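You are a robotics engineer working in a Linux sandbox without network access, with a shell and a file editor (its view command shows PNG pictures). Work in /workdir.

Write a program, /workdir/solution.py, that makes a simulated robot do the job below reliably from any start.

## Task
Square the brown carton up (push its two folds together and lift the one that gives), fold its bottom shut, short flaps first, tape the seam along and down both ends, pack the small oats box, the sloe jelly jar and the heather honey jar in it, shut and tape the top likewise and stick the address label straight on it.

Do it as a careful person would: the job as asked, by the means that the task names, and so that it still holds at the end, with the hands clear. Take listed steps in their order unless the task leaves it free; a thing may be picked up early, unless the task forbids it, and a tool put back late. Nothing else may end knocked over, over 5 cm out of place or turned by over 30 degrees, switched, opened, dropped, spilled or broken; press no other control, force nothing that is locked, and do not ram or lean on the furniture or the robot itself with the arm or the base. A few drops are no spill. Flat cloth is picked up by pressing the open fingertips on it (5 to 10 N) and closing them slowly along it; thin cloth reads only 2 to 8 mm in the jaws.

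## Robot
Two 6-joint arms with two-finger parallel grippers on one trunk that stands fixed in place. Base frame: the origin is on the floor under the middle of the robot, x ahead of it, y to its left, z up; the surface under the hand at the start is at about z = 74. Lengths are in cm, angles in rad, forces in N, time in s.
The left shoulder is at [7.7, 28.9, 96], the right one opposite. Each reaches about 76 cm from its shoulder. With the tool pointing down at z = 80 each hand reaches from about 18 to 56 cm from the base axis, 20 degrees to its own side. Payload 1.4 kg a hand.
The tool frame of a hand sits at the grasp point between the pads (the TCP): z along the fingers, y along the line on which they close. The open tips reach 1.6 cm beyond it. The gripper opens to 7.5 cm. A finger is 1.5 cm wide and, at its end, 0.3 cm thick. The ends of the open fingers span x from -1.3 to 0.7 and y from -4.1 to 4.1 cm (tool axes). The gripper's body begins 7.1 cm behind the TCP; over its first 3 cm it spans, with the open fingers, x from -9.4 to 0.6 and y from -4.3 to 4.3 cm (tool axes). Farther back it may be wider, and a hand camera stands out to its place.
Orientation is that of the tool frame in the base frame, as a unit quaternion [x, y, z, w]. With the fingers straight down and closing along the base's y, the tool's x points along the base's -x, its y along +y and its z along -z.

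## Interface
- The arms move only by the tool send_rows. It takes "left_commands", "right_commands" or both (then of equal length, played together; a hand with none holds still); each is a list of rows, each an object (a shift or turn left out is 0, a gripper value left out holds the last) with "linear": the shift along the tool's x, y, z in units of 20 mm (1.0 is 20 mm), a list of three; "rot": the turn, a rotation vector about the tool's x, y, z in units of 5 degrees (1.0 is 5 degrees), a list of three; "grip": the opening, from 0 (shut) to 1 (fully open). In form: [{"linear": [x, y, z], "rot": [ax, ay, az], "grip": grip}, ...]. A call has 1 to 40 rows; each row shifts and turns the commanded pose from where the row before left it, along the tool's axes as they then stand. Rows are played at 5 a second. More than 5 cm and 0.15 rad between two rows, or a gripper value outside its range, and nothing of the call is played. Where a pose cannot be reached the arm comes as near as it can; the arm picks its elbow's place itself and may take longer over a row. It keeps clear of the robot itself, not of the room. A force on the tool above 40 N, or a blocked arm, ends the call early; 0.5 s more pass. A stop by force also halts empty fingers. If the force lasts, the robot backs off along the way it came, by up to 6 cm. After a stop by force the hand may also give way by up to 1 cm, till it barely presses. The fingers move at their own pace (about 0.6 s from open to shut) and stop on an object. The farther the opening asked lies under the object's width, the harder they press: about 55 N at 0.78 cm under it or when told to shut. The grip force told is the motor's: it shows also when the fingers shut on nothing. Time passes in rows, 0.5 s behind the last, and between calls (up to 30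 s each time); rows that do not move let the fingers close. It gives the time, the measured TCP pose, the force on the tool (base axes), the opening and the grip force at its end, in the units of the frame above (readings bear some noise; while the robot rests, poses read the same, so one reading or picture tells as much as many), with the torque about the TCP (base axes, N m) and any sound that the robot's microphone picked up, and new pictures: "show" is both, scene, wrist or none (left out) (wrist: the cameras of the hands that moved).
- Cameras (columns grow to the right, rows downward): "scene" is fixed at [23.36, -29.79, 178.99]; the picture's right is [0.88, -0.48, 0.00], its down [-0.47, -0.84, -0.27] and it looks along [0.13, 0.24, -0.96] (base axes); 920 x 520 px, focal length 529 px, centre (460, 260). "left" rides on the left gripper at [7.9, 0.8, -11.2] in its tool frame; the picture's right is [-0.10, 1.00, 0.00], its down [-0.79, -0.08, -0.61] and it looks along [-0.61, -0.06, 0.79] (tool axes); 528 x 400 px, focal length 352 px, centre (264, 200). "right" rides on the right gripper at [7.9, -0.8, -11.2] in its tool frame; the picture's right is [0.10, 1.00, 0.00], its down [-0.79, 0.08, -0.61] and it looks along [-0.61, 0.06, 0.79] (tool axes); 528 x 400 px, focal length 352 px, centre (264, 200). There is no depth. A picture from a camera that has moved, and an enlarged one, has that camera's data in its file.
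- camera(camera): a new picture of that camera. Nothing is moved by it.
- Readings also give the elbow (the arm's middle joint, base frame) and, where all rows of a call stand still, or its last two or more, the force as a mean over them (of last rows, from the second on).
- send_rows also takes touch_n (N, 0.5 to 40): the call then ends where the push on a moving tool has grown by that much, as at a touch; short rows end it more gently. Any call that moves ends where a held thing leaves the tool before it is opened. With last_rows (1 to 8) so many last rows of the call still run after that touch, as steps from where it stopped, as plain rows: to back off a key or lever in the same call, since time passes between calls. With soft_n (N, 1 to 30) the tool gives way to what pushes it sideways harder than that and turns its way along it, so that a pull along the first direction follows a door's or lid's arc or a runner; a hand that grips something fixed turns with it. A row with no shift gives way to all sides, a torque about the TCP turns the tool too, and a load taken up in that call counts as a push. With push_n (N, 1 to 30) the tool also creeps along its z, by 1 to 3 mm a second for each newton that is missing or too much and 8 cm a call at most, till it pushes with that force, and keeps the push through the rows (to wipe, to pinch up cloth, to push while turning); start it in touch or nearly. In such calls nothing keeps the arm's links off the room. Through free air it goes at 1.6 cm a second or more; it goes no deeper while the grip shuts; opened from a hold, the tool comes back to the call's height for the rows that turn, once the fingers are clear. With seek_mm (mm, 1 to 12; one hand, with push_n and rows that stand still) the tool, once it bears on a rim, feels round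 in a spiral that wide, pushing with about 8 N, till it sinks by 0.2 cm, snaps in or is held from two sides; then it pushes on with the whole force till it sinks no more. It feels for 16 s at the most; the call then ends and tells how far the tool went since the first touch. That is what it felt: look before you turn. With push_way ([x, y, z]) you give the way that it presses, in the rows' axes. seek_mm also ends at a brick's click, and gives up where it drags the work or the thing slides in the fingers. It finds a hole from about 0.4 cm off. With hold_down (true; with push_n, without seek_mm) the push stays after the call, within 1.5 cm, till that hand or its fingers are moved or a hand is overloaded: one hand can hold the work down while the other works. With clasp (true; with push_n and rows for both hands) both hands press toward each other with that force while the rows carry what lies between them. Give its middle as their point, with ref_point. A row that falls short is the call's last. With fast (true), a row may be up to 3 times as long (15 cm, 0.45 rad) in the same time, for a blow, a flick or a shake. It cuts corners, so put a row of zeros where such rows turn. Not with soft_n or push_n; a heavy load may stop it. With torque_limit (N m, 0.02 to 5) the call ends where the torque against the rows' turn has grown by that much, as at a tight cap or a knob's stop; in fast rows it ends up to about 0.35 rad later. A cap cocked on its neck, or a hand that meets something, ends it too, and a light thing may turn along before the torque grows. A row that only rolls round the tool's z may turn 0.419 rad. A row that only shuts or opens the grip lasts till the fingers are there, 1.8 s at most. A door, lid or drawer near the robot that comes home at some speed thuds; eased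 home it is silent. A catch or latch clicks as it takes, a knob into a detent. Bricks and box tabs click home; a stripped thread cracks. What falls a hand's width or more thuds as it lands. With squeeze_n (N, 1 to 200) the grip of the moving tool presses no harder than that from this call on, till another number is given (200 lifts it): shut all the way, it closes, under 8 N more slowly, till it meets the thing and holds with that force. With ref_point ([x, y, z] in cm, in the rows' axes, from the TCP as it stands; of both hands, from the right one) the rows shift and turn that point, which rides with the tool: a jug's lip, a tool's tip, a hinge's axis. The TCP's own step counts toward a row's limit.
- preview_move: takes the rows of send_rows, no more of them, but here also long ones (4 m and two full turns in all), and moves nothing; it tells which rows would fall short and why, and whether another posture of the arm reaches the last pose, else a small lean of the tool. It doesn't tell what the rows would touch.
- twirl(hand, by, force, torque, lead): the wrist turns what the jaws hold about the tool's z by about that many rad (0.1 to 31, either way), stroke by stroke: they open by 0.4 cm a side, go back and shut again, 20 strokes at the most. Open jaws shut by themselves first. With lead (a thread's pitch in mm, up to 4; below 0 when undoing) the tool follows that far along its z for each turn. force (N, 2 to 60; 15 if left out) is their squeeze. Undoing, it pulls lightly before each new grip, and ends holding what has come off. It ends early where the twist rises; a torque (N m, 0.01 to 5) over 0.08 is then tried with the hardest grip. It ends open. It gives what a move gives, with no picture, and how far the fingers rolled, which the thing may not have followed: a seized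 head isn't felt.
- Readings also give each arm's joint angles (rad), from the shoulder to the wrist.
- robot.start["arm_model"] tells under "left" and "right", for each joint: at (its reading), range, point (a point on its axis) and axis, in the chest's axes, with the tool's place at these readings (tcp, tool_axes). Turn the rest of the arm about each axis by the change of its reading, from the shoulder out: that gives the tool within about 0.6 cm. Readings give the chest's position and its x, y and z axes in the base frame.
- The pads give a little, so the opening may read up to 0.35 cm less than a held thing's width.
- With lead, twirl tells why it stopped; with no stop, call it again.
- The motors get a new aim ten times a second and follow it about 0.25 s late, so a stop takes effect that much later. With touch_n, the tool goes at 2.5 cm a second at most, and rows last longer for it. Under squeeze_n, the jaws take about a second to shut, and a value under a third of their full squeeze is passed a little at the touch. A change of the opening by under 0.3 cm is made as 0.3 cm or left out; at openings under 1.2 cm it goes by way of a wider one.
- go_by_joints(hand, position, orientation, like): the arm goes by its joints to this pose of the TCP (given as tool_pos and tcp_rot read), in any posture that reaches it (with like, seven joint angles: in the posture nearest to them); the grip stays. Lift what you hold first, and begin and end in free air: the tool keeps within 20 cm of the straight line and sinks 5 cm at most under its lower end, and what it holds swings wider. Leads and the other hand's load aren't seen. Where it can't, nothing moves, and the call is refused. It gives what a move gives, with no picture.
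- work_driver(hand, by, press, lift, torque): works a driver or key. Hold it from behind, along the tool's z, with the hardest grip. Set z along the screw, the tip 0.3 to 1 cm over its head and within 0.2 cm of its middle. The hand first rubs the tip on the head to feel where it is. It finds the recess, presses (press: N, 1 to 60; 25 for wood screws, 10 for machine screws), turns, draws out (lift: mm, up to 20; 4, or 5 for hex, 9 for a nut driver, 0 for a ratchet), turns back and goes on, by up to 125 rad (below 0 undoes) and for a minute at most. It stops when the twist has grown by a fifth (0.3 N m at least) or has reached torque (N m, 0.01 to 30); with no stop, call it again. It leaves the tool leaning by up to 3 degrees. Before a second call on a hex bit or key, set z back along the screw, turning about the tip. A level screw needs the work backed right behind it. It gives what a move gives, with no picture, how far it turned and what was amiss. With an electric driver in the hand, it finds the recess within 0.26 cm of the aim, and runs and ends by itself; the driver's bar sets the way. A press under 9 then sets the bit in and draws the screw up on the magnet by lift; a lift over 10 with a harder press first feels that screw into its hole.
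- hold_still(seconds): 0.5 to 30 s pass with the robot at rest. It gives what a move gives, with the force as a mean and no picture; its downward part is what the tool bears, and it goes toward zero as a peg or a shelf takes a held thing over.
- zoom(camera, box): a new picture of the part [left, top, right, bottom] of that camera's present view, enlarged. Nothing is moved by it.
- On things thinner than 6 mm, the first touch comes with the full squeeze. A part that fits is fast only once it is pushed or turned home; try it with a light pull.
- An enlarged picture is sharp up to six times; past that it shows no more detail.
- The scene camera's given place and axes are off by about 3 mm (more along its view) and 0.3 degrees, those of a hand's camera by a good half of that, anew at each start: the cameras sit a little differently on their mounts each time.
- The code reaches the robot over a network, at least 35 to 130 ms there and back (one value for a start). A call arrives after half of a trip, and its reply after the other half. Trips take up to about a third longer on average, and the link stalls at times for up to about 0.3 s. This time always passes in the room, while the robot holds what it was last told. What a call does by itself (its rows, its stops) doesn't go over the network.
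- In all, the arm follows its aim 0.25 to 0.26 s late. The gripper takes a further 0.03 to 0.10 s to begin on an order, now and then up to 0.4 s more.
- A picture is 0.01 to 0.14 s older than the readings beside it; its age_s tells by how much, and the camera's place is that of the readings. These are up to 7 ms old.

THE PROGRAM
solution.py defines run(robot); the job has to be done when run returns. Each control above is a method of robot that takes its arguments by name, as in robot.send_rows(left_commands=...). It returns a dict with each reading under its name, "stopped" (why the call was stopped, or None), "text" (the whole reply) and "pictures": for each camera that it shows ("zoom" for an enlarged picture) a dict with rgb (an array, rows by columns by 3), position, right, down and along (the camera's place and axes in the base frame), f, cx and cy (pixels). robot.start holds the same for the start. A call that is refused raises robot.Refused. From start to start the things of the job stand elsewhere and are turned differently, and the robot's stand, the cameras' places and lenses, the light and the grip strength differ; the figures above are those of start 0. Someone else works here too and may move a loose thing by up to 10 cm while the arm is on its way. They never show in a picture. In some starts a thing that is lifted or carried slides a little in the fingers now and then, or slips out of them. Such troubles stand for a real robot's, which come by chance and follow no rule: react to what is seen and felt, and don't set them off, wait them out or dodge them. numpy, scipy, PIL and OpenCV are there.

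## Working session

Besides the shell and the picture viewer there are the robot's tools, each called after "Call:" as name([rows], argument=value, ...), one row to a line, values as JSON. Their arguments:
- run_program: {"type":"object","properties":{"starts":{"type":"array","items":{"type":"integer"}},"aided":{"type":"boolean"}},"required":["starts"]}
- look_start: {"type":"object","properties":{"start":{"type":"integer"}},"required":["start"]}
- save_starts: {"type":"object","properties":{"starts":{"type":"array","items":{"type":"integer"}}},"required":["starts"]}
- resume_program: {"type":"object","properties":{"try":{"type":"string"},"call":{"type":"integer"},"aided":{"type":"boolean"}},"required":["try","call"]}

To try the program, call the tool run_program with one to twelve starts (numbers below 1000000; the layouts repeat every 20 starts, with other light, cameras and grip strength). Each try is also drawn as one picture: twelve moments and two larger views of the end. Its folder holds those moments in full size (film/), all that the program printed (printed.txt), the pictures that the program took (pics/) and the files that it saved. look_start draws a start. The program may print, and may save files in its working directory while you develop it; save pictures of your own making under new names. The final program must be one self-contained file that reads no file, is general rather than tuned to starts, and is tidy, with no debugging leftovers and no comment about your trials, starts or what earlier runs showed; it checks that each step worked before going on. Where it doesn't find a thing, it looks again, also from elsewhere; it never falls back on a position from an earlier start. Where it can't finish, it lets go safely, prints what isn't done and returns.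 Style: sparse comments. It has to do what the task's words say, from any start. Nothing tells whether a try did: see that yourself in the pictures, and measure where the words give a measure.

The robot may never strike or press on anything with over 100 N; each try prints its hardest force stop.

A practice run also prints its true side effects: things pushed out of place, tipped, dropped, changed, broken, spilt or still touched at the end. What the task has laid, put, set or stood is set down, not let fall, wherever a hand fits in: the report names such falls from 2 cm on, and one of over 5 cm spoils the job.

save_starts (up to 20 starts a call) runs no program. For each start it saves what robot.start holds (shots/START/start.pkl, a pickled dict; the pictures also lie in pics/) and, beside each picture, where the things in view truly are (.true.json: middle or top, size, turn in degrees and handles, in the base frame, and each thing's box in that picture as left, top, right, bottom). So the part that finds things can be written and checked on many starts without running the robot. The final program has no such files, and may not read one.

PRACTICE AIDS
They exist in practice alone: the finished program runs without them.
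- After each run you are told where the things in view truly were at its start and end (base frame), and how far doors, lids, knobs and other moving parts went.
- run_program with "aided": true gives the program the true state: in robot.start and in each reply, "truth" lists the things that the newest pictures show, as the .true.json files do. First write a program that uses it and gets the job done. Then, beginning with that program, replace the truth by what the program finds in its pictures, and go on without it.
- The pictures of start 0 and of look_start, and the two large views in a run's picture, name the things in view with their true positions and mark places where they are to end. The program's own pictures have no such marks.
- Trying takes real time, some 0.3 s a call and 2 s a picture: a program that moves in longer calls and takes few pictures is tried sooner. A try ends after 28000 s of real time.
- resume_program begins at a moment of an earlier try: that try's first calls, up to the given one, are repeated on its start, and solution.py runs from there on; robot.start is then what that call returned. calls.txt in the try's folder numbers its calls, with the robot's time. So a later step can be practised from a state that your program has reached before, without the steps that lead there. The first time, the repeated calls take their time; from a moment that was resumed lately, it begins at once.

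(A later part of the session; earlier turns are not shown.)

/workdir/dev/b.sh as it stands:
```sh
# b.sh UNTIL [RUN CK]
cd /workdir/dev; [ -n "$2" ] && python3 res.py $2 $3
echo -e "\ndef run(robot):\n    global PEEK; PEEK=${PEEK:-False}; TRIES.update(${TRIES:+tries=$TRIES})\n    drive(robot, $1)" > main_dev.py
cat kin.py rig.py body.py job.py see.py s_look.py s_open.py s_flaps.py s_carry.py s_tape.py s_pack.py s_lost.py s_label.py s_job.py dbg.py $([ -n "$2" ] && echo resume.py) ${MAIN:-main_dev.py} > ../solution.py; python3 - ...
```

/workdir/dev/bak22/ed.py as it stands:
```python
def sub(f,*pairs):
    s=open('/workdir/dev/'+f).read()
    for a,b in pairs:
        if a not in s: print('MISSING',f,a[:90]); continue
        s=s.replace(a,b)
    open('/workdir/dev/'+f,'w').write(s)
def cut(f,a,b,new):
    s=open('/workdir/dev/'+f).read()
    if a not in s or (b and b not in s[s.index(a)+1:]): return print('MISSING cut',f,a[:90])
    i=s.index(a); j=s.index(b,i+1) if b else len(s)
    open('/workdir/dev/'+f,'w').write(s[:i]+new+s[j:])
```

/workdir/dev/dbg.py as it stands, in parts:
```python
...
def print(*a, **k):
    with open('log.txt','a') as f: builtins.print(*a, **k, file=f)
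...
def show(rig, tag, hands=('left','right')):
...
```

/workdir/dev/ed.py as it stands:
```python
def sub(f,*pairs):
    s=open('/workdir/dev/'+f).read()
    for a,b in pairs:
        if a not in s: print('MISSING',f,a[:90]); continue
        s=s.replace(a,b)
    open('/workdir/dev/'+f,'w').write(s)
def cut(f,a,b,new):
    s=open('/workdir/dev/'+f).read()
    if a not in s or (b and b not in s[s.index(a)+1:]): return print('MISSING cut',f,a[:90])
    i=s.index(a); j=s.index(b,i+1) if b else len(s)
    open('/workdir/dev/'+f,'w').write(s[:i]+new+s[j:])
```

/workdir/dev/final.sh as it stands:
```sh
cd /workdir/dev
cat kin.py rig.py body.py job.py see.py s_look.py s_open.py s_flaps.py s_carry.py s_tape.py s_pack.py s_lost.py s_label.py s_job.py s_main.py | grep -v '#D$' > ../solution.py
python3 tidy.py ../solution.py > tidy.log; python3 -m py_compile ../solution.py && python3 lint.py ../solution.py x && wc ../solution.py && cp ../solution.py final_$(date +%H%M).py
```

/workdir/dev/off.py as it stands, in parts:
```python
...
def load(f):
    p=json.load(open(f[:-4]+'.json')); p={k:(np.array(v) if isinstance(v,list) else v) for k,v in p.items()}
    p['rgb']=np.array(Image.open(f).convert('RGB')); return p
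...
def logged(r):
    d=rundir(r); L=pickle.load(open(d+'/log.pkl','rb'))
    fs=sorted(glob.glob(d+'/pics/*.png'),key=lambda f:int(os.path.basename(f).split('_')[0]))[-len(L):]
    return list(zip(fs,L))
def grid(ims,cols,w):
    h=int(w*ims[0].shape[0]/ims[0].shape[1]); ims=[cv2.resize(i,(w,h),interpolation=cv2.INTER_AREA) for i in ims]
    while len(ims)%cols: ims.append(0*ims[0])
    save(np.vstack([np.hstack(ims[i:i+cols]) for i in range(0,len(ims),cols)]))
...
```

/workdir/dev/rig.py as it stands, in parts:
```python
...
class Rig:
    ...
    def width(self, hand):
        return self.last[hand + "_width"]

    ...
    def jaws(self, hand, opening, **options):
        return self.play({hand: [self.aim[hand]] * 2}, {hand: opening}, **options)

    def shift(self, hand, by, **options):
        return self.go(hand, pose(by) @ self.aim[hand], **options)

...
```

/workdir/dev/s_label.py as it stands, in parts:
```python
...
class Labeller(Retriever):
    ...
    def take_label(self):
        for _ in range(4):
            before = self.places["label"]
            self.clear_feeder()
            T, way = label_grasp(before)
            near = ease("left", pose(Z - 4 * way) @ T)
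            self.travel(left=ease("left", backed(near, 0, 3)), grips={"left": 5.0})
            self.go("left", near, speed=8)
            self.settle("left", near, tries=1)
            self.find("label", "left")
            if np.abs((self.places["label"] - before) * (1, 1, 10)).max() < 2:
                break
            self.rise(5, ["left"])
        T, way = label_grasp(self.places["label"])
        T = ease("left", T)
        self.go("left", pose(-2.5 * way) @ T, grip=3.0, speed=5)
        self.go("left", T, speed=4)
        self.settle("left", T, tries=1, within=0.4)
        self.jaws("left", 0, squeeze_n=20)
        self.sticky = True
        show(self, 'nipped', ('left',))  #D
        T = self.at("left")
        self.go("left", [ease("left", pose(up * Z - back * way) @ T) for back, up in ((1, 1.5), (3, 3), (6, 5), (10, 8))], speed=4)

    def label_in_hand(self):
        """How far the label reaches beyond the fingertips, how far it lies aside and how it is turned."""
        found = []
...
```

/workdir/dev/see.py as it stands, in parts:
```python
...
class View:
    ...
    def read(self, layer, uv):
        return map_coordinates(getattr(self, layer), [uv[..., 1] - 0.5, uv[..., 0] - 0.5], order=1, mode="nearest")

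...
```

```bash
cd /workdir/dev && grep -n -E 'def (show|report_thing|report)' -A14 dbg.py | cut -c1-240 | head -70; sed -n '202,264p' s_look.py | cut -c1-220; grep -h -E 'calibrated|found label' /workdir/runs/163*/log.txt /workdir/runs/162_start210/log.txt | cut -c1-200
```

```text
9:def show(rig, tag, hands=('left','right')):
10-    if QUIET: return
11-    s = f"[{rig.last['time']:.1f}] {tag}"
12-    for h in hands:
13-        T, C = rig.at(h), rig.aim[h]
14-        s += f" | {h[0]} {np.round(T[:3,3],1)} e{np.round(T[:3,3]-C[:3,3],1)} r{deg(gap(T,C)[1]):.1f} F{np.round(rig.force(h)).astype(int)} w{rig.width(h):.2f}"
15-    if rig.last['stopped']: s += ' STOP ' + rig.last['stopped'][:110]
16-    return print('  ',s)
17-    t = rig.last['text']
18-    for line in t.split('\n'):
19-        if not (line.startswith(('time','left_','right_','chest','left joints','right joints','stopped'))): s += ' // ' + line[:200]
20-    print(s)
21-LOG = []
22-def _pic(self, camera, box=None):
23-    r = self.robot.camera(camera=camera) if box is None else self.robot.zoom(camera=camera, box=[int(round(b)) for b in box])
    def calibrate(self, views, flat):
        """Looks at the flat carton from many postures, to learn how far the arms lie off their readings."""
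        target, used = apply(on_table(flat), 7.5 * X), {h: [] for h in SIDE}
        for _ in range(5):
            at = {h: self.at(h) for h in SIDE}
            for h in SIDE:
                price = lambda T, q: 0.3 * np.linalg.norm(q - HOME) - min((np.linalg.norm((q - p) * (1.5, 1.5, 1.5, 1, 1, 0.6)) for p in used[h]), default=0)
                at[h] = self.vantage(h, target, (28, 36, 44), price, self.cloud(OTHER[h], at[OTHER[h]]))
                used[h].append(solve(h, at[h])[0])
            self.travel(**at)
            views += [self.view(h) for h in SIDE]
        self.watch({h: target for h in SIDE}, (40, 48), np.array([frame[:3, 3] for frame, _ in lying(flat, flat[2], 0).panels().values()]))
        views += self.views_of(target, 55)
        skew = lambda x, h: skewed(h, x[3:12] if h == "left" else x[12:])
        warp = lambda x, v: v.tool @ inv(chain(v.hand, v.q, skew(x, v.hand))[0]) if v.hand else np.eye(4)
        x, doubt, share = fit(views, lambda x: lay(x, LOOKS["flat"][1]), np.r_[flat, np.zeros(18)], np.r_[1, 1, 0.1, SKEW_SPREAD, SKEW_SPREAD],
                              "brown", (6, 4, 3, 2, 1.2, 0.7, 0.4), warp=warp)
        print('   calibrated', share, np.degrees(x[3:9]).round(1), x[9:12], np.degrees(x[12:18]).round(1), x[18:])  #D
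        for view in views:
            view.pic = carried(view.pic, inv(warp(x, view)))
            view.eye = view.pic["position"]
        aims = {h: as_read(h, self.aim[h]) for h in SIDE}
        SKEW.update({h: skew(x, h) for h in SIDE})
        self.aim = {h: as_true(h, aims[h]) for h in SIDE}
        return x[:3]

    def survey(self):
        self.things["unseen"] = UNSEEN
        table = vec(*itertools.product(range(25, 70, 8), range(-65, 30, 8), [TABLE]))
        rounds = [{"left": vec(x, left, TABLE), "right": vec(x, right, TABLE)} for x, left, right in ((42, 15, -60), (58, 5, -35), (30, 20, -55), (55, 25, -65))]
        views, flat = [], None
        for targets in rounds:
            self.watch(targets, (40, 48), table)
            views += [self.view(camera) for camera in ("scene", *SIDE)]
            flat = spot([v for v in views if not v.hand], "flat")
            if flat is not None:
                break
        else:
            raise Failed("the flat carton was not found")
        flat = self.calibrate(views, flat)
        self.carton, fresh = lying(flat, flat[2], rad(2)), views
        for targets in rounds[1:] + [None]:
            for view in fresh:
                view.hide(lay(flat, LOOKS["flat"][1]) + [part for name, x in self.places.items() for part in lay(x, LOOKS[name][3])], 0.3)
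            for name in ("leaflet", "label", "gun", *GOODS):
                x = None if name in self.places else spot(views, name, least=0.27 if targets and name in GOODS else 0.1)
                if x is not None:
                    self.note(name, x)
                    for view in views:
                        view.hide(lay(x, LOOKS[name][3]), 0.3)
            missing = [name for name in ("leaflet", "label", "gun", *GOODS) if name not in self.places]
            if not missing or not targets:
                break
            self.watch(targets, (32, 40), table)
            fresh = [self.view(camera) for camera in ("scene", *SIDE)]
            views = views + fresh
        if set(missing) - {"leaflet"}:
            raise Failed("not found: " + ", ".join(missing))
        self.things["unseen"] = UNSEEN[1:] if missing else []
        near, left = table_edge(views, 0, np.arange(44, 11, -0.5)), table_edge(views, 1, np.arange(22, 60, 0.5))
        self.edge = near - 1.5 if near else 16.0
        self.rim = [(pose((self.edge + 0.7, y, TABLE - 2)), vec(3, 10, 4)) for y in range(-65, 40, 10)] if near else []
        self.end = left or max(self.places[name][1] for name in GOODS) + 3
   calibrated 0.67531157 [-0.2  0.9  0.6  4.2  0.1 -1.3] [-0.03  1.42  0.06] [ 0.1 -0.4 -0.1  1.4  1.  -2.1] [0.59 0.83 0.47]
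   found label k0 0.58 true[51.8 -4.  81.5] yaw-71.0 tilt0 err[0.4 2.2] -0
   found label k0 0.29 true[40.4 -9.3 80.9] yaw-76.0 tilt169 err[0.4 1.9] 5
   calibrated 0.6518264 [ 0.2  0.4 -0.1 -2.4 -0.6 -0.7] [-0.05  0.04 -0.43] [-0.3  0.2  0.1  1.6  0.3 -0.5] [ 0.13  0.   -0.37]
   found label k0 0.39 true[55.5 17.2 81.5] yaw-78.0 tilt0 err[-0.1  0.3] -0
   calibrated 0.67945564 [-0.2  0.8  0.7  4.1  0.1 -1.3] [-0.01  1.43  0.1 ] [ 0.1 -0.5 -0.2  1.6  1.  -2.1] [0.58 0.8  0.47]
```

```bash
cd /workdir/dev && python3 - <<'EOF'
exec(open('off.py').read())
LG=logged('163_start210')
ims=[]
for i in (407,408,409,410):
    im=np.array(Image.open(LG[i][0]).convert('RGB')); print(im.shape)
    ims.append(im if im.shape[1]==528 else im[30:430,116:644] if i!=407 else im[30:430,200:728])
grid(ims,2,528)
EOF
python3 - <<'EOF'
import json,glob
for f in sorted(glob.glob('/workdir/shots/10/pics/*.true.json'))[:1]:
    for t in json.load(open(f)):
        if 'label' in str(t.get('name')): print(t)
for f in sorted(glob.glob('/workdir/shots/*/pics/*.true.json')):
    d=json.load(open(f)); d=d if isinstance(d,list) else d.get('things',d)
    x=[t for t in d if 'label' in str(t)]
    if len(x)==2: print(x); break
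EOF
```

```text
(520, 920, 3)
(400, 528, 3)
(520, 920, 3)
(520, 920, 3)Traceback (most recent call last):
  File "<stdin>", line 4, in <module>
AttributeError: 'str' object has no attribute 'get'
```

View /workdir/pics/z.jpg

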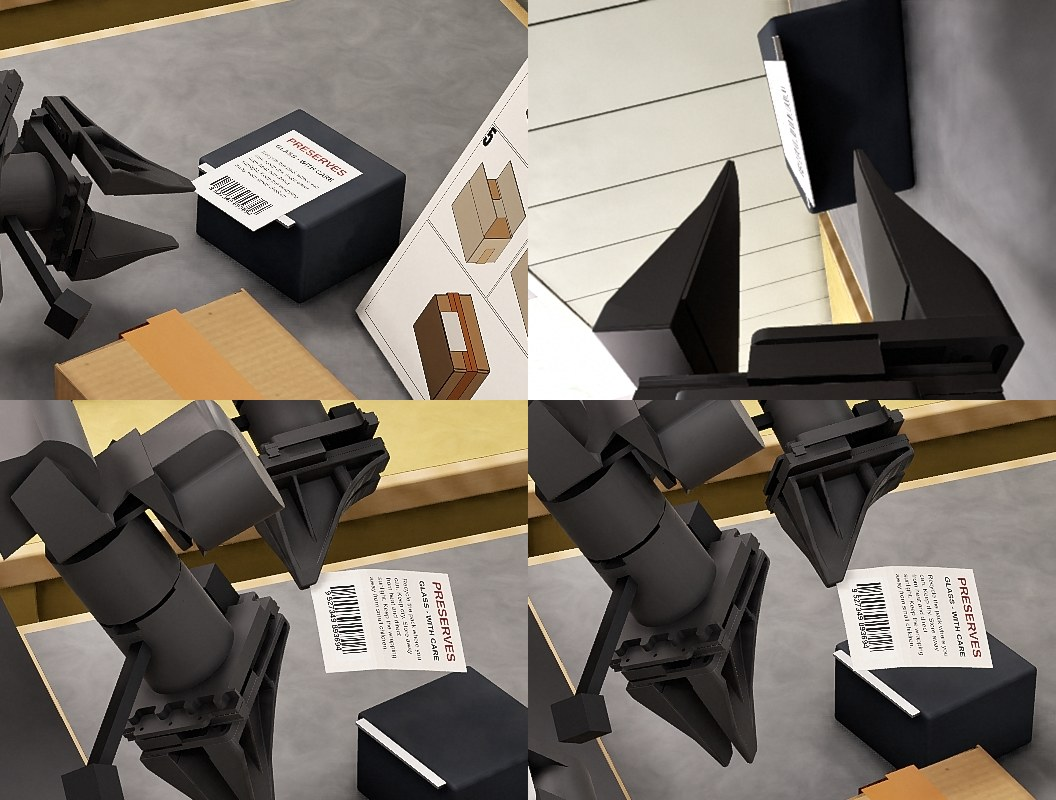

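```bash
cd /workdir/dev && cat > p1.py <<'EOF'
from ed import *
sub('s_label.py',('''        self.jaws("left", 0, squeeze_n=20)
''','''        self.jaws("left", 0, squeeze_n=20)
        for _ in range(3):
            if self.width("left") > 0.25:  # the feeder's lip is in the jaws too
                self.jaws("left", 1.6)
                self.shift("left", -0.9 * way, speed=3)
                self.jaws("left", 0)
                show(self, 'nipped anew', ['left'])  #D
'''))
EOF
python3 p1.py && sed -n '/self.jaws("left", 0, squeeze_n=20)/,/peel/p' s_label.py | head -14 | cut -c1-160; ./final.sh && ./b.sh 20
```

```text
        self.jaws("left", 0, squeeze_n=20)
        for _ in range(3):
            if self.width("left") > 0.25:  # the feeder's lip is in the jaws too
                self.jaws("left", 1.6)
                self.shift("left", -0.9 * way, speed=3)
                self.jaws("left", 0)
                show(self, 'nipped anew', ['left'])  #D
        self.sticky = True
        show(self, 'nipped', ('left',))  #D
        T = self.at("left")
        self.go("left", [ease("left", pose(up * Z - back * way) @ T) for back, up in ((1, 1.5), (3, 3), (6, 5), (10, 8))], speed=4)

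    def label_in_hand(self):
        """How far the label reaches beyond the fingertips, how far it lies aside and how it is turned."""
never used: ['__dict__', 'filled', 'gold', 'packet', 'run', 'scarlet']
  2495  17703 133932 ../solution.py
built
```

Call:
run_program(starts=[210,214,216,205,208,215,219,200,201,202,203,204], aided=true)

```text
start 210: the program ran to its end; ended at 2066 s after 1249 calls; force stops 0; side effects: none; picture: runs/164_start210/film.png
truly, at the start (base frame, cm): brown carton middle [37.7, -29.7, 74.2], turned -116.0 degrees; small oats box middle [37.0, 12.7, 75.8], turned 154.0 degrees; brown carton inside top [33.7, -27.7, 81.8], turned -116.0 degrees; sloe jelly jar middle [26.6, -3.3, 77.1], turned -102.0 degrees; heather honey jar middle [25.5, 7.6, 77.1], turned -49.0 degrees; address label middle [51.8, -4.0, 81.5], turned -71.0 degrees; brown carton left bottom flap middle [31.6, -22.8, 74.8], turned to 0.0 degrees (shut 90.0, open 0.0); brown carton front bottom flap middle [29.7, -25.8, 74.2], turned to 0.0 degrees (shut 90.0, open 0.0); brown carton left wall middle [39.2, -26.5, 74.8], turned to 2.0 degrees (shut 90.0, open 0.0); brown carton back bottom flap middle [23.2, -39.3, 75.1], turned to 0.0 degrees (shut 90.0, open 0.0); brown carton back wall middle [31.1, -43.2, 75.1], turned to 178.0 degrees (shut 90.0, open 0.0); brown carton left top flap middle [46.9, -30.2, 74.8], turned to 0.0 degrees (shut 90.0, open 0.0); brown carton front top flap middle [45.7, -33.6, 74.2], turned to 0.0 degrees (shut 90.0, open 0.0); brown carton right bottom flap middle [22.0, -42.6, 74.4], turned to -0.0 degrees (shut 90.0, open 0.0); brown carton right wall middle [29.6, -46.3, 74.4], turned to 2.0 degrees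 (shut 90.0, open 0.0); brown carton back top flap middle [39.1, -47.0, 75.1], turned to 0.0 degrees (shut 90.0, open 0.0)
truly, at the end (base frame, cm): brown carton middle [46.1, -29.2, 79.2], turned -80.0 degrees; address label middle [36.4, 10.2, 74.0], turned -40.0 degrees; brown carton back top flap middle [34.9, -31.6, 84.3], turned to 90.3 degrees (shut 90.0, open 0.0); brown carton right top flap middle [39.9, -38.0, 83.8], turned to 91.9 degrees (shut 90.0, open 0.0); brown carton back wall middle [31.1, -32.3, 79.2], turned to 91.4 degrees (shut 90.0, open 0.0); brown carton front top flap middle [42.4, -29.9, 84.3], turned to 90.3 degrees (shut 90.0, open 0.0); brown carton right wall middle [40.6, -41.8, 79.2], turned to 88.6 degrees (shut 90.0, open 0.0); brown carton left top flap middle [37.4, -23.5, 83.9], turned to 90.0 degrees (shut 90.0, open 0.0); brown carton left wall middle [36.6, -19.8, 79.2], turned to 88.6 degrees (shut 90.0, open 0.0); label feeder middle [54.2, -3.2, 77.7], turned -71.0 degrees; red tape gun middle [39.7, -65.5, 76.9], turned 6.0 degrees
truly, parts that move: brown carton left bottom flap turns from 90 (shut) to 0 (open) degrees: 0 at the start, -2.9 to 168.2 on the way, 89.7 at the end; brown carton front bottom flap turns from 90 (shut) to 0 (open) degrees: 0 at the start, -3.9 to 90.4 on the way, 90 at the end; brown carton left wall turns from 90 (shut) to 0 (open) degrees: 2 at the start, 2 to 135 on the way, 88.6 at the end; brown carton back bottom flap turns from 90 (shut) to 0 (open) degrees: 0 at the start, -9.3 to 90.5 on the way, 90 at the end; brown carton back wall turns from 90 (shut) to 0 (open) degrees: 178 at the start, 45 to 178 on the way, 91.4 at the end; brown carton left top flap turns from 90 (shut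) to 0 (open) degrees: 0 at the start, -54.4 to 112.1 on the way, 90 at the end; brown carton front top flap turns from 90 (shut) to 0 (open) degrees: 0 at the start, -21.5 to 90.3 on the way, 90.3 at the end; brown carton right bottom flap turns from 90 (shut) to 0 (open) degrees: -0 at the start, -0.4 to 171.5 on the way, 89.7 at the end
FAILED 19 stick the label on a way was out of reach

start 214: the program ran to its end; ended at 1082 s after 737 calls; force stops 0; side effects: none; picture: runs/164_start214/film.png
truly, at the start (base frame, cm): brown carton middle [51.8, -15.5, 74.2], turned -90.0 degrees; small oats box middle [58.0, 0.4, 75.8], turned -177.0 degrees; brown carton inside top [47.3, -15.5, 81.8], turned -90.0 degrees; sloe jelly jar middle [53.6, 17.6, 77.1], turned 177.0 degrees; heather honey jar middle [46.6, 7.9, 77.1], turned -158.0 degrees; address label middle [62.8, 13.0, 81.5], turned -90.0 degrees; brown carton left bottom flap middle [43.3, -12.0, 74.8], turned to 0.0 degrees (shut 90.0, open 0.0); brown carton front bottom flap middle [42.9, -15.5, 74.2], turned to 0.0 degrees (shut 90.0, open 0.0); brown carton back bottom flap middle [42.9, -30.5, 75.1], turned to 0.0 degrees (shut 90.0, open 0.0); brown carton left wall middle [51.8, -12.0, 74.8], turned to 2.0 degrees (shut 90.0, open 0.0); brown carton back wall middle [51.8, -30.5, 75.1], turned to 178.0 degrees (shut 90.0, open 0.0); brown carton left top flap middle [60.3, -12.0, 74.8], turned to 0.0 degrees (shut 90.0, open 0.0); brown carton front top flap middle [60.7, -15.5, 74.2], turned to 0.0 degrees (shut 90.0, open 0.0); label feeder middle [65.4, 13.0, 77.7], turned -90.0 degrees; brown carton back top flap middle [60.7, -30.5, 75.1], turned to 0.0 degrees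 (shut 90.0, open 0.0)
truly, at the end (base frame, cm): brown carton middle [50.7, -11.6, 79.2], turned -78.0 degrees; address label middle [40.5, -14.2, 84.5], turned -169.0 degrees; brown carton right top flap middle [44.7, -20.6, 83.9], turned to 90.4 degrees (shut 90.0, open 0.0); brown carton right wall middle [45.6, -24.3, 79.2], turned to 88.4 degrees (shut 90.0, open 0.0); brown carton back top flap middle [39.5, -14.4, 84.3], turned to 90.3 degrees (shut 90.0, open 0.0); brown carton back wall middle [35.8, -15.2, 79.2], turned to 91.6 degrees (shut 90.0, open 0.0); brown carton left wall middle [40.9, -2.5, 79.2], turned to 88.4 degrees (shut 90.0, open 0.0); brown carton left top flap middle [41.8, -6.2, 83.9], turned to 89.9 degrees (shut 90.0, open 0.0); brown carton front top flap middle [47.0, -12.4, 84.3], turned to 90.2 degrees (shut 90.0, open 0.0); red tape gun middle [55.0, -58.2, 76.9], turned 20.0 degrees
truly, parts that move: brown carton left bottom flap turns from 90 (shut) to 0 (open) degrees: 0 at the start, -0.4 to 165.3 on the way, 89.7 at the end; brown carton front bottom flap turns from 90 (shut) to 0 (open) degrees: 0 at the start, -1.5 to 90.4 on the way, 90 at the end; brown carton back bottom flap turns from 90 (shut) to 0 (open) degrees: 0 at the start, -8.5 to 90.4 on the way, 90 at the end; brown carton left wall turns from 90 (shut) to 0 (open) degrees: 2 at the start, 2 to 135 on the way, 88.4 at the end; brown carton back wall turns from 90 (shut) to 0 (open) degrees: 178 at the start, 45 to 178 on the way, 91.6 at the end; brown carton left top flap turns from 90 (shut) to 0 (open) degrees: 0 at the start, -54.8 to 111.9 on the way, 89.9 at the end; brown carton front top flap turns from 90 (shut) to 0 (open) degrees: 0 at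 the start, -20.6 to 90.3 on the way, 90.2 at the end; brown carton back top flap turns from 90 (shut) to 0 (open) degrees: 0 at the start, -17.3 to 90.3 on the way, 90.3 at the end
reached 20

start 216: the program ran to its end; ended at 1247 s after 798 calls; force stops 0; side effects: none; picture: runs/164_start216/film.png
truly, at the start (base frame, cm): brown carton middle [49.9, -21.6, 74.2], turned -79.0 degrees; small oats box middle [58.2, -1.9, 75.8], turned 45.0 degrees; brown carton inside top [45.5, -22.4, 81.8], turned -79.0 degrees; sloe jelly jar middle [40.9, 16.3, 77.1], turned -86.0 degrees; heather honey jar middle [48.8, 9.4, 77.1], turned 41.0 degrees; address label middle [60.5, 15.1, 81.5], turned -83.0 degrees; brown carton left bottom flap middle [40.9, -19.8, 74.8], turned to 0.0 degrees (shut 90.0, open 0.0); brown carton front bottom flap middle [41.2, -23.3, 74.2], turned to 0.0 degrees (shut 90.0, open 0.0); brown carton left wall middle [49.2, -18.1, 74.8], turned to 2.0 degrees (shut 90.0, open 0.0); brown carton back bottom flap middle [44.1, -38.0, 75.1], turned to 0.0 degrees (shut 90.0, open 0.0); brown carton back wall middle [52.8, -36.3, 75.1], turned to 178.0 degrees (shut 90.0, open 0.0); brown carton left top flap middle [57.5, -16.5, 74.8], turned to 0.0 degrees (shut 90.0, open 0.0); brown carton front top flap middle [58.6, -19.9, 74.2], turned to 0.0 degrees (shut 90.0, open 0.0); brown carton back top flap middle [61.5, -34.6, 75.1], turned to 0.0 degrees (shut 90.0, open 0.0)
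truly, at the end (base frame, cm): brown carton middle [51.4, -11.9, 79.2], turned -81.0 degrees; address label middle [41.0, -13.7, 84.5], turned -173.0 degrees; brown carton right top flap middle [44.9, -20.7, 83.8], turned to 91.2 degrees (shut 90.0, open 0.0); brown carton right wall middle [45.6, -24.5, 79.2], turned to 87.8 degrees (shut 90.0, open 0.0); brown carton back top flap middle [40.1, -14.3, 84.3], turned to 90.2 degrees (shut 90.0, open 0.0); brown carton back wall middle [36.3, -14.9, 79.2], turned to 92.2 degrees (shut 90.0, open 0.0); brown carton left wall middle [42.1, -2.4, 79.2], turned to 87.8 degrees (shut 90.0, open 0.0); brown carton left top flap middle [42.9, -6.1, 83.9], turned to 89.9 degrees (shut 90.0, open 0.0); brown carton front top flap middle [47.7, -12.5, 84.3], turned to 90.2 degrees (shut 90.0, open 0.0); brown carton back bottom flap middle [40.1, -14.3, 74.2], turned to 90.0 degrees (shut 90.0, open 0.0); red tape gun middle [56.8, -59.1, 76.9], turned 26.0 degrees; label feeder middle [63.0, 15.4, 77.7], turned -83.0 degrees
truly, parts that move: brown carton left bottom flap turns from 90 (shut) to 0 (open) degrees: 0 at the start, -1.5 to 161.1 on the way, 89.7 at the end; brown carton front bottom flap turns from 90 (shut) to 0 (open) degrees: 0 at the start, -2.1 to 90.3 on the way, 90 at the end; brown carton left wall turns from 90 (shut) to 0 (open) degrees: 2 at the start, 2 to 135 on the way, 87.8 at the end; brown carton back bottom flap turns from 90 (shut) to 0 (open) degrees: 0 at the start, -8.5 to 90.4 on the way, 90 at the end; brown carton back wall turns from 90 (shut) to 0 (open) degrees: 178 at the start, 45 to 178 on the way, 92.2 at the end; brown carton left top flap turns from 90 (shut) to 0 (open) degrees: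 0 at the start, -55.5 to 111.9 on the way, 89.9 at the end; brown carton front top flap turns from 90 (shut) to 0 (open) degrees: 0 at the start, -20.8 to 90.3 on the way, 90.2 at the end; brown carton back top flap turns from 90 (shut) to 0 (open) degrees: 0 at the start, -19.2 to 90.3 on the way, 90.2 at the end
reached 20

start 205: the program ran to its end; ended at 1168 s after 714 calls; force stops 0; side effects: none; picture: runs/164_start205/film.png
truly, at the start (base frame, cm): small oats box middle [33.4, -0.5, 75.8], turned -38.0 degrees; brown carton inside top [21.8, -30.1, 81.8], turned -81.0 degrees; sloe jelly jar middle [21.3, 6.8, 77.1], turned -121.0 degrees; heather honey jar middle [33.5, 17.6, 77.1], turned -169.0 degrees; address label middle [51.1, 2.1, 81.5], turned -78.0 degrees; brown carton left wall middle [25.7, -25.9, 74.8], turned to 2.0 degrees (shut 90.0, open 0.0); brown carton left top flap middle [34.1, -24.5, 74.8], turned to 0.0 degrees (shut 90.0, open 0.0); brown carton front top flap middle [35.0, -27.9, 74.2], turned to 0.0 degrees (shut 90.0, open 0.0); brown carton left bottom flap middle [17.3, -27.2, 74.8], turned to 0.0 degrees (shut 90.0, open 0.0); brown carton front bottom flap middle [17.5, -30.8, 74.2], turned to 0.0 degrees (shut 90.0, open 0.0); brown carton back wall middle [28.7, -44.1, 75.1], turned to 178.0 degrees (shut 90.0, open 0.0); brown carton back top flap middle [37.5, -42.7, 75.1], turned to 0.0 degrees (shut 90.0, open 0.0); brown carton back bottom flap middle [19.9, -45.6, 75.1], turned to 0.0 degrees (shut 90.0, open 0.0); brown carton right wall middle [29.3, -47.6, 74.4], turned to 2.0 degrees (shut 90.0, open 0.0); brown carton right top flap middle [37.6, -46.2, 74.4], turned to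 -0.0 degrees (shut 90.0, open 0.0); brown carton right bottom flap middle [20.9, -49.0, 74.4], turned to -0.0 degrees (shut 90.0, open 0.0)
truly, at the end (base frame, cm): brown carton middle [46.0, -22.6, 79.2], turned -79.0 degrees; address label middle [36.1, -24.7, 84.5], turned -169.0 degrees; brown carton back top flap middle [34.8, -25.4, 84.3], turned to 90.3 degrees (shut 90.0, open 0.0); brown carton right top flap middle [39.8, -31.6, 83.8], turned to 91.3 degrees (shut 90.0, open 0.0); brown carton back wall middle [31.1, -26.1, 79.2], turned to 92.3 degrees (shut 90.0, open 0.0); brown carton left wall middle [36.4, -13.4, 79.2], turned to 87.7 degrees (shut 90.0, open 0.0); brown carton left top flap middle [37.3, -17.1, 83.9], turned to 89.9 degrees (shut 90.0, open 0.0); brown carton front top flap middle [42.3, -23.4, 84.3], turned to 90.2 degrees (shut 90.0, open 0.0); brown carton right wall middle [40.7, -35.4, 79.2], turned to 87.7 degrees (shut 90.0, open 0.0); label feeder middle [53.6, 2.7, 77.7], turned -78.0 degrees; red tape gun middle [39.7, -65.5, 76.9], turned 15.0 degrees
truly, parts that move: brown carton left wall turns from 90 (shut) to 0 (open) degrees: 2 at the start, 2 to 135 on the way, 87.7 at the end; brown carton left top flap turns from 90 (shut) to 0 (open) degrees: 0 at the start, -56.3 to 114.4 on the way, 89.9 at the end; brown carton front top flap turns from 90 (shut) to 0 (open) degrees: 0 at the start, -20 to 90.3 on the way, 90.2 at the end; brown carton left bottom flap turns from 90 (shut) to 0 (open) degrees: 0 at the start, -0.8 to 170.4 on the way, 89.7 at the end; brown carton front bottom flap turns from 90 (shut) to 0 (open) degrees: 0 at the start, -1.8 to 90.4 on the way, 90 at the end; brown carton back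 wall turns from 90 (shut) to 0 (open) degrees: 178 at the start, 45 to 178 on the way, 92.3 at the end; brown carton back top flap turns from 90 (shut) to 0 (open) degrees: 0 at the start, -23.1 to 90.3 on the way, 90.3 at the end; brown carton back bottom flap turns from 90 (shut) to 0 (open) degrees: 0 at the start, -8.8 to 90.4 on the way, 90 at the end
reached 20

start 208: the program ran to its end; ended at 1208 s after 750 calls; force stops 0; side effects: none; picture: runs/164_start208/film.png
truly, at the start (base frame, cm): brown carton middle [42.9, -22.2, 74.2], turned -76.0 degrees; small oats box middle [49.9, -3.3, 75.8], turned 52.0 degrees; brown carton inside top [38.6, -23.3, 81.8], turned -76.0 degrees; sloe jelly jar middle [31.3, 8.4, 77.1], turned -130.0 degrees; heather honey jar middle [43.7, 8.4, 77.1], turned -165.0 degrees; address label middle [59.7, 12.2, 81.5], turned -55.0 degrees; brown carton left bottom flap middle [33.8, -20.9, 74.8], turned to 0.0 degrees (shut 90.0, open 0.0); brown carton front bottom flap middle [34.3, -24.4, 74.2], turned to 0.0 degrees (shut 90.0, open 0.0); brown carton left wall middle [42.0, -18.8, 74.8], turned to 2.0 degrees (shut 90.0, open 0.0); brown carton back bottom flap middle [38.0, -38.9, 75.1], turned to 0.0 degrees (shut 90.0, open 0.0); brown carton left top flap middle [50.2, -16.7, 74.8], turned to 0.0 degrees (shut 90.0, open 0.0); brown carton front top flap middle [51.5, -20.0, 74.2], turned to 0.0 degrees (shut 90.0, open 0.0); brown carton back wall middle [46.6, -36.7, 75.1], turned to 178.0 degrees (shut 90.0, open 0.0); brown carton back top flap middle [55.2, -34.5, 75.1], turned to 0.0 degrees (shut 90.0, open 0.0)
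truly, at the end (base frame, cm): brown carton middle [45.0, -20.1, 79.2], turned -78.0 degrees; address label middle [34.7, -22.8, 84.5], turned -168.0 degrees; brown carton back top flap middle [33.9, -23.1, 84.3], turned to 90.3 degrees (shut 90.0, open 0.0); brown carton right top flap middle [39.1, -29.2, 83.9], turned to 90.2 degrees (shut 90.0, open 0.0); brown carton back wall middle [30.1, -23.9, 79.2], turned to 91.8 degrees (shut 90.0, open 0.0); brown carton left wall middle [35.1, -11.1, 79.2], turned to 88.2 degrees (shut 90.0, open 0.0); brown carton left top flap middle [36.1, -14.8, 83.9], turned to 89.9 degrees (shut 90.0, open 0.0); brown carton front top flap middle [41.3, -21.0, 84.3], turned to 90.2 degrees (shut 90.0, open 0.0); brown carton right wall middle [40.0, -32.9, 79.2], turned to 88.2 degrees (shut 90.0, open 0.0)
truly, parts that move: brown carton left bottom flap turns from 90 (shut) to 0 (open) degrees: 0 at the start, -0.3 to 171.7 on the way, 89.7 at the end; brown carton front bottom flap turns from 90 (shut) to 0 (open) degrees: 0 at the start, -0.7 to 90.4 on the way, 90 at the end; brown carton left wall turns from 90 (shut) to 0 (open) degrees: 2 at the start, 2 to 135 on the way, 88.2 at the end; brown carton back bottom flap turns from 90 (shut) to 0 (open) degrees: 0 at the start, -6.7 to 90.4 on the way, 90 at the end; brown carton left top flap turns from 90 (shut) to 0 (open) degrees: 0 at the start, -53.8 to 112 on the way, 89.9 at the end; brown carton front top flap turns from 90 (shut) to 0 (open) degrees: 0 at the start, -19.3 to 90.3 on the way, 90.2 at the end; brown carton back wall turns from 90 (shut) to 0 (open) degrees: 178 at the start, 45 to 178 on the way, 91.8 at the end; brown carton back top flap turns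 from 90 (shut) to 0 (open) degrees: 0 at the start, -21 to 90.3 on the way, 90.3 at the end
reached 20

start 215: the program ran to its end; ended at 510 s after 401 calls; force stops 1, the hardest at 40 N; side effects: parcel is still touched; picture: runs/164_start215/film.png
truly, at the start (base frame, cm): brown carton middle [51.4, -25.5, 74.2], turned -74.0 degrees; small oats box middle [51.7, 10.7, 75.8], turned -113.0 degrees; brown carton inside top [47.1, -26.7, 81.8], turned -74.0 degrees; sloe jelly jar middle [37.0, -4.3, 77.1], turned -154.0 degrees; heather honey jar middle [55.6, -8.4, 77.1], turned -164.0 degrees; address label middle [66.3, 4.3, 81.5], turned -84.0 degrees; brown carton left bottom flap middle [42.3, -24.4, 74.8], turned to 0.0 degrees (shut 90.0, open 0.0); brown carton front bottom flap middle [42.9, -27.9, 74.2], turned to 0.0 degrees (shut 90.0, open 0.0); brown carton left wall middle [50.5, -22.2, 74.8], turned to 2.0 degrees (shut 90.0, open 0.0); brown carton back bottom flap middle [46.9, -42.4, 75.1], turned to 0.0 degrees (shut 90.0, open 0.0); brown carton left top flap middle [58.7, -19.9, 74.8], turned to 0.0 degrees (shut 90.0, open 0.0); brown carton front top flap middle [60.0, -23.2, 74.2], turned to 0.0 degrees (shut 90.0, open 0.0); brown carton back wall middle [55.5, -40.0, 75.1], turned to 178.0 degrees (shut 90.0, open 0.0); brown carton back top flap middle [64.0, -37.6, 75.1], turned to 0.0 degrees (shut 90.0, open 0.0)
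truly, at the end (base frame, cm): brown carton middle [19.8, -9.0, 84.2], turned -106.0 degrees; small oats box middle [51.7, 10.7, 75.8], turned -113.0 degrees; brown carton inside top [25.7, -11.2, 90.5], turned -106.0 degrees; sloe jelly jar middle [33.7, 22.4, 77.1], turned -158.0 degrees; heather honey jar middle [43.1, 17.4, 77.1], turned -134.0 degrees; address label middle [66.3, 4.3, 81.5], turned -84.0 degrees; brown carton right bottom flap middle [23.7, -18.6, 90.1], turned to 90.6 degrees (shut 90.0, open 0.0); brown carton back bottom flap middle [30.6, -13.7, 96.3], turned to 13.7 degrees (shut 90.0, open 0.0); brown carton front bottom flap middle [20.6, -9.8, 92.1], turned to 52.9 degrees (shut 90.0, open 0.0); brown carton right wall middle [23.7, -22.2, 85.3], turned to 87.4 degrees (shut 90.0, open 0.0); brown carton back wall middle [33.8, -14.0, 88.1], turned to 92.6 degrees (shut 90.0, open 0.0); brown carton left bottom flap middle [27.4, -4.4, 91.3], turned to 88.8 degrees (shut 90.0, open 0.0); brown carton left wall middle [29.9, -0.7, 87.0], turned to 87.4 degrees (shut 90.0, open 0.0); brown carton right top flap middle [26.0, -22.2, 77.1], turned to 0.5 degrees (shut 90.0, open 0.0); brown carton back top flap middle [36.1, -13.9, 79.5], turned to 1.2 degrees (shut 90.0, open 0.0); brown carton front top flap middle [22.3, -9.0, 75.7], turned to 1.3 degrees (shut 90.0, open 0.0)
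truly, parts that move: brown carton left bottom flap turns from 90 (shut) to 0 (open) degrees: 0 at the start, -0.7 to 164.8 on the way, 88.8 at the end; brown carton front bottom flap turns from 90 (shut) to 0 (open) degrees: 0 at the start, -2.6 to 90.4 on the way, 52.9 at the end; brown carton left wall turns from 90 (shut) to 0 (open) degrees: 2 at the start, 2 to 135 on the way, 87.4 at the end; brown carton back bottom flap turns from 90 (shut) to 0 (open) degrees: 0 at the start, -9.4 to 46.8 on the way, 13.7 at the end; brown carton left top flap turns from 90 (shut) to 0 (open) degrees: 0 at the start, -1.8 to 7.1 on the way, 1.1 at the end; brown carton front top flap turns from 90 (shut) to 0 (open) degrees: 0 at the start, -0.6 to 5.7 on the way, 1.3 at the end; brown carton back wall turns from 90 (shut) to 0 (open) degrees: 178 at the start, 45 to 178 on the way, 92.6 at the end; brown carton back top flap turns from 90 (shut) to 0 (open) degrees: 0 at the start, -4.2 to 2.2 on the way, 1.2 at the end
FAILED 6 fold and tape the bottom's long flaps the carton is not where or as it should be

start 219: the program ran to its end; ended at 1296 s after 780 calls; force stops 0; side effects: none; picture: runs/164_start219/film.png
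truly, at the start (base frame, cm): small oats box middle [54.9, -5.8, 75.8], turned -6.0 degrees; brown carton inside top [48.7, -24.1, 81.8], turned -88.0 degrees; sloe jelly jar middle [33.0, 0.1, 77.1], turned -14.0 degrees; heather honey jar middle [39.1, 9.5, 77.1], turned -95.0 degrees; address label middle [57.8, 8.0, 81.5], turned -90.0 degrees; brown carton left bottom flap middle [44.5, -20.8, 74.8], turned to 0.0 degrees (shut 90.0, open 0.0); brown carton front bottom flap middle [44.2, -24.3, 74.2], turned to 0.0 degrees (shut 90.0, open 0.0); brown carton back bottom flap middle [44.8, -39.3, 75.1], turned to 0.0 degrees (shut 90.0, open 0.0); brown carton left wall middle [53.0, -20.4, 74.8], turned to 2.0 degrees (shut 90.0, open 0.0); brown carton back wall middle [53.7, -38.9, 75.1], turned to 178.0 degrees (shut 90.0, open 0.0); brown carton left top flap middle [61.5, -20.1, 74.8], turned to 0.0 degrees (shut 90.0, open 0.0); brown carton front top flap middle [62.0, -23.6, 74.2], turned to 0.0 degrees (shut 90.0, open 0.0); brown carton back top flap middle [62.6, -38.6, 75.1], turned to 0.0 degrees (shut 90.0, open 0.0)
truly, at the end (base frame, cm): brown carton middle [47.1, -10.6, 79.2], turned -79.0 degrees; address label middle [36.9, -12.9, 84.5], turned -170.0 degrees; brown carton right top flap middle [40.9, -19.7, 83.8], turned to 91.4 degrees (shut 90.0, open 0.0); brown carton right wall middle [41.8, -23.4, 79.2], turned to 87.5 degrees (shut 90.0, open 0.0); brown carton back top flap middle [35.9, -13.6, 84.3], turned to 90.3 degrees (shut 90.0, open 0.0); brown carton back wall middle [32.2, -14.3, 79.2], turned to 92.5 degrees (shut 90.0, open 0.0); brown carton left top flap middle [38.3, -5.2, 83.9], turned to 89.9 degrees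 (shut 90.0, open 0.0); brown carton front top flap middle [43.3, -11.4, 84.3], turned to 90.2 degrees (shut 90.0, open 0.0); brown carton left wall middle [37.4, -1.5, 79.2], turned to 87.5 degrees (shut 90.0, open 0.0); red tape gun middle [49.6, -63.7, 76.9], turned 15.0 degrees
truly, parts that move: brown carton left bottom flap turns from 90 (shut) to 0 (open) degrees: 0 at the start, -0.4 to 171.8 on the way, 89.7 at the end; brown carton front bottom flap turns from 90 (shut) to 0 (open) degrees: 0 at the start, -2 to 90.3 on the way, 90 at the end; brown carton back bottom flap turns from 90 (shut) to 0 (open) degrees: 0 at the start, -7.8 to 90.3 on the way, 90 at the end; brown carton left wall turns from 90 (shut) to 0 (open) degrees: 2 at the start, 2 to 135 on the way, 87.5 at the end; brown carton back wall turns from 90 (shut) to 0 (open) degrees: 178 at the start, 45 to 178 on the way, 92.5 at the end; brown carton left top flap turns from 90 (shut) to 0 (open) degrees: 0 at the start, -51.3 to 111.9 on the way, 89.9 at the end; brown carton front top flap turns from 90 (shut) to 0 (open) degrees: 0 at the start, -20.4 to 90.3 on the way, 90.2 at the end; brown carton back top flap turns from 90 (shut) to 0 (open) degrees: 0 at the start, -23.2 to 90.3 on the way, 90.3 at the end
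reached 20

start 200: the program ran to its end; ended at 1428 s after 906 calls; force stops 0; side effects: parcel label is still touched; picture: runs/164_start200/film.png
truly, at the start (base frame, cm): small oats box middle [27.4, 16.5, 75.8], turned 49.0 degrees; brown carton inside top [35.2, -15.6, 81.8], turned -102.0 degrees; sloe jelly jar middle [29.7, 4.3, 77.1], turned 36.0 degrees; heather honey jar middle [37.1, 23.5, 77.1], turned -93.0 degrees; address label middle [51.0, 15.4, 81.5], turned -59.0 degrees; brown carton left bottom flap middle [32.0, -11.3, 74.8], turned to 0.0 degrees (shut 90.0, open 0.0); brown carton front bottom flap middle [30.9, -14.6, 74.2], turned to 0.0 degrees (shut 90.0, open 0.0); brown carton left wall middle [40.3, -13.1, 74.8], turned to 2.0 degrees (shut 90.0, open 0.0); brown carton back bottom flap middle [27.7, -29.3, 75.1], turned to 0.0 degrees (shut 90.0, open 0.0); brown carton back wall middle [36.3, -31.2, 75.1], turned to 178.0 degrees (shut 90.0, open 0.0); brown carton left top flap middle [48.6, -15.0, 74.8], turned to 0.0 degrees (shut 90.0, open 0.0); brown carton front top flap middle [48.2, -18.5, 74.2], turned to 0.0 degrees (shut 90.0, open 0.0); brown carton back top flap middle [45.0, -33.1, 75.1], turned to 0.0 degrees (shut 90.0, open 0.0); label feeder middle [53.2, 16.7, 77.7], turned -59.0 degrees
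truly, at the end (base frame, cm): brown carton middle [46.7, -14.4, 79.2], turned -74.0 degrees; address label middle [23.8, 8.1, 97.0], turned 127.0 degrees; brown carton right top flap middle [41.3, -23.9, 83.9], turned to 90.3 degrees (shut 90.0, open 0.0); brown carton right wall middle [42.5, -27.5, 79.2], turned to 87.5 degrees (shut 90.0, open 0.0); brown carton back top flap middle [35.8, -18.1, 84.3], turned to 90.3 degrees (shut 90.0, open 0.0); brown carton back wall middle [32.1, -19.1, 79.2], turned to 92.5 degrees (shut 90.0, open 0.0); brown carton left top flap middle [37.6, -9.6, 83.9], turned to 89.9 degrees (shut 90.0, open 0.0); brown carton left wall middle [36.4, -6.0, 79.2], turned to 87.5 degrees (shut 90.0, open 0.0); brown carton front top flap middle [43.1, -15.4, 84.3], turned to 90.2 degrees (shut 90.0, open 0.0); red tape gun middle [46.3, -58.1, 76.9], turned 20.0 degrees; label feeder middle [53.2, 16.7, 77.7], turned -59.0 degrees
truly, parts that move: brown carton left bottom flap turns from 90 (shut) to 0 (open) degrees: 0 at the start, -1.3 to 166.2 on the way, 89.7 at the end; brown carton front bottom flap turns from 90 (shut) to 0 (open) degrees: 0 at the start, -1.8 to 90.3 on the way, 90 at the end; brown carton left wall turns from 90 (shut) to 0 (open) degrees: 2 at the start, 2 to 135 on the way, 87.5 at the end; brown carton back bottom flap turns from 90 (shut) to 0 (open) degrees: 0 at the start, -6.4 to 90.3 on the way, 90 at the end; brown carton back wall turns from 90 (shut) to 0 (open) degrees: 178 at the start, 45 to 178 on the way, 92.5 at the end; brown carton left top flap turns from 90 (shut) to 0 (open) degrees: 0 at the start, -48.8 to 111.3 on the way, 89.9 at the end; brown carton front top flap turns from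 90 (shut) to 0 (open) degrees: 0 at the start, -20.2 to 90.3 on the way, 90.2 at the end; brown carton back top flap turns from 90 (shut) to 0 (open) degrees: 0 at the start, -23.1 to 90.3 on the way, 90.3 at the end
FAILED 19 stick the label on it does not lie straight on the top

start 201: the program ran to its end; ended at 732 s after 558 calls; force stops 1, the hardest at 40 N; side effects: none; picture: runs/164_start201/film.png
truly, at the start (base frame, cm): brown carton middle [40.1, -21.4, 74.2], turned -64.0 degrees; small oats box middle [34.3, -2.8, 75.8], turned 89.0 degrees; brown carton inside top [36.1, -23.3, 81.8], turned -64.0 degrees; sloe jelly jar middle [27.0, 19.0, 77.1], turned 145.0 degrees; heather honey jar middle [26.5, 9.5, 77.1], turned -51.0 degrees; address label middle [44.1, 1.3, 81.5], turned -84.0 degrees; brown carton left bottom flap middle [30.9, -21.9, 74.8], turned to 0.0 degrees (shut 90.0, open 0.0); brown carton front bottom flap middle [32.1, -25.3, 74.2], turned to 0.0 degrees (shut 90.0, open 0.0); brown carton left wall middle [38.5, -18.2, 74.8], turned to 2.0 degrees (shut 90.0, open 0.0); brown carton back bottom flap middle [38.6, -38.8, 75.1], turned to 0.0 degrees (shut 90.0, open 0.0); label feeder middle [46.7, 1.6, 77.7], turned -84.0 degrees; brown carton back wall middle [46.6, -34.9, 75.1], turned to 178.0 degrees (shut 90.0, open 0.0); brown carton left top flap middle [46.2, -14.6, 74.8], turned to 0.0 degrees (shut 90.0, open 0.0); brown carton front top flap middle [48.1, -17.6, 74.2], turned to 0.0 degrees (shut 90.0, open 0.0); brown carton back top flap middle [54.6, -31.1, 75.1], turned to 0.0 degrees (shut 90.0, open 0.0); carton leaflet middle [71.9, -32.1, 87.3], turned -77.0 degrees
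truly, at the end (base frame, cm): brown carton middle [25.5, -16.4, 78.5], turned 101.0 degrees; small oats box middle [36.8, 14.4, 75.8], turned 119.0 degrees; brown carton inside top [34.2, -14.8, 78.4], turned 101.0 degrees; sloe jelly jar middle [27.0, 19.0, 77.1], turned 145.0 degrees; heather honey jar middle [26.5, 9.5, 77.1], turned -51.0 degrees; address label middle [44.1, 1.4, 81.5], turned -84.0 degrees; brown carton left top flap middle [30.0, -26.9, 89.7], turned to 0.0 degrees (shut 90.0, open 0.0); brown carton front top flap middle [21.3, -17.2, 86.3], turned to 1.3 degrees (shut 90.0, open 0.0); brown carton left wall middle [34.1, -26.2, 82.3], turned to 89.8 degrees (shut 90.0, open 0.0); brown carton left bottom flap middle [35.7, -22.0, 78.2], turned to 89.8 degrees (shut 90.0, open 0.0); brown carton back top flap middle [34.3, -14.7, 93.7], turned to 1.0 degrees (shut 90.0, open 0.0); brown carton right top flap middle [25.9, -4.9, 89.7], turned to 0.2 degrees (shut 90.0, open 0.0); brown carton front bottom flap middle [31.2, -15.3, 76.0], turned to 90.1 degrees (shut 90.0, open 0.0); brown carton back wall middle [38.7, -13.9, 86.0], turned to 90.2 degrees (shut 90.0, open 0.0); brown carton back bottom flap middle [37.8, -14.1, 79.7], turned to 89.8 degrees (shut 90.0, open 0.0); brown carton right wall middle [30.0, -4.2, 82.3], turned to 89.8 degrees (shut 90.0, open 0.0)
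truly, parts that move: brown carton left bottom flap turns from 90 (shut) to 0 (open) degrees: 0 at the start, -3.7 to 168.7 on the way, 89.8 at the end; brown carton front bottom flap turns from 90 (shut) to 0 (open) degrees: 0 at the start, -2.1 to 90.3 on the way, 90.1 at the end; brown carton left wall turns from 90 (shut) to 0 (open) degrees: 2 at the start, 2 to 135 on the way, 89.8 at the end; brown carton back bottom flap turns from 90 (shut) to 0 (open) degrees: 0 at the start, -7.7 to 90.3 on the way, 89.8 at the end; brown carton back wall turns from 90 (shut) to 0 (open) degrees: 178 at the start, 45 to 178 on the way, 90.2 at the end; brown carton left top flap turns from 90 (shut) to 0 (open) degrees: 0 at the start, 0 to 0 on the way, 0 at the end; brown carton front top flap turns from 90 (shut) to 0 (open) degrees: 0 at the start, -0.1 to 8.7 on the way, 1.3 at the end; brown carton back top flap turns from 90 (shut) to 0 (open) degrees: 0 at the start, -0.4 to 6.6 on the way, 1 at the end
FAILED 10 stand it on its bottom the carton is not where or as it should be

start 202: the program ran to its end; ended at 1104 s after 724 calls; force stops 0; side effects: none; picture: runs/164_start202/film.png
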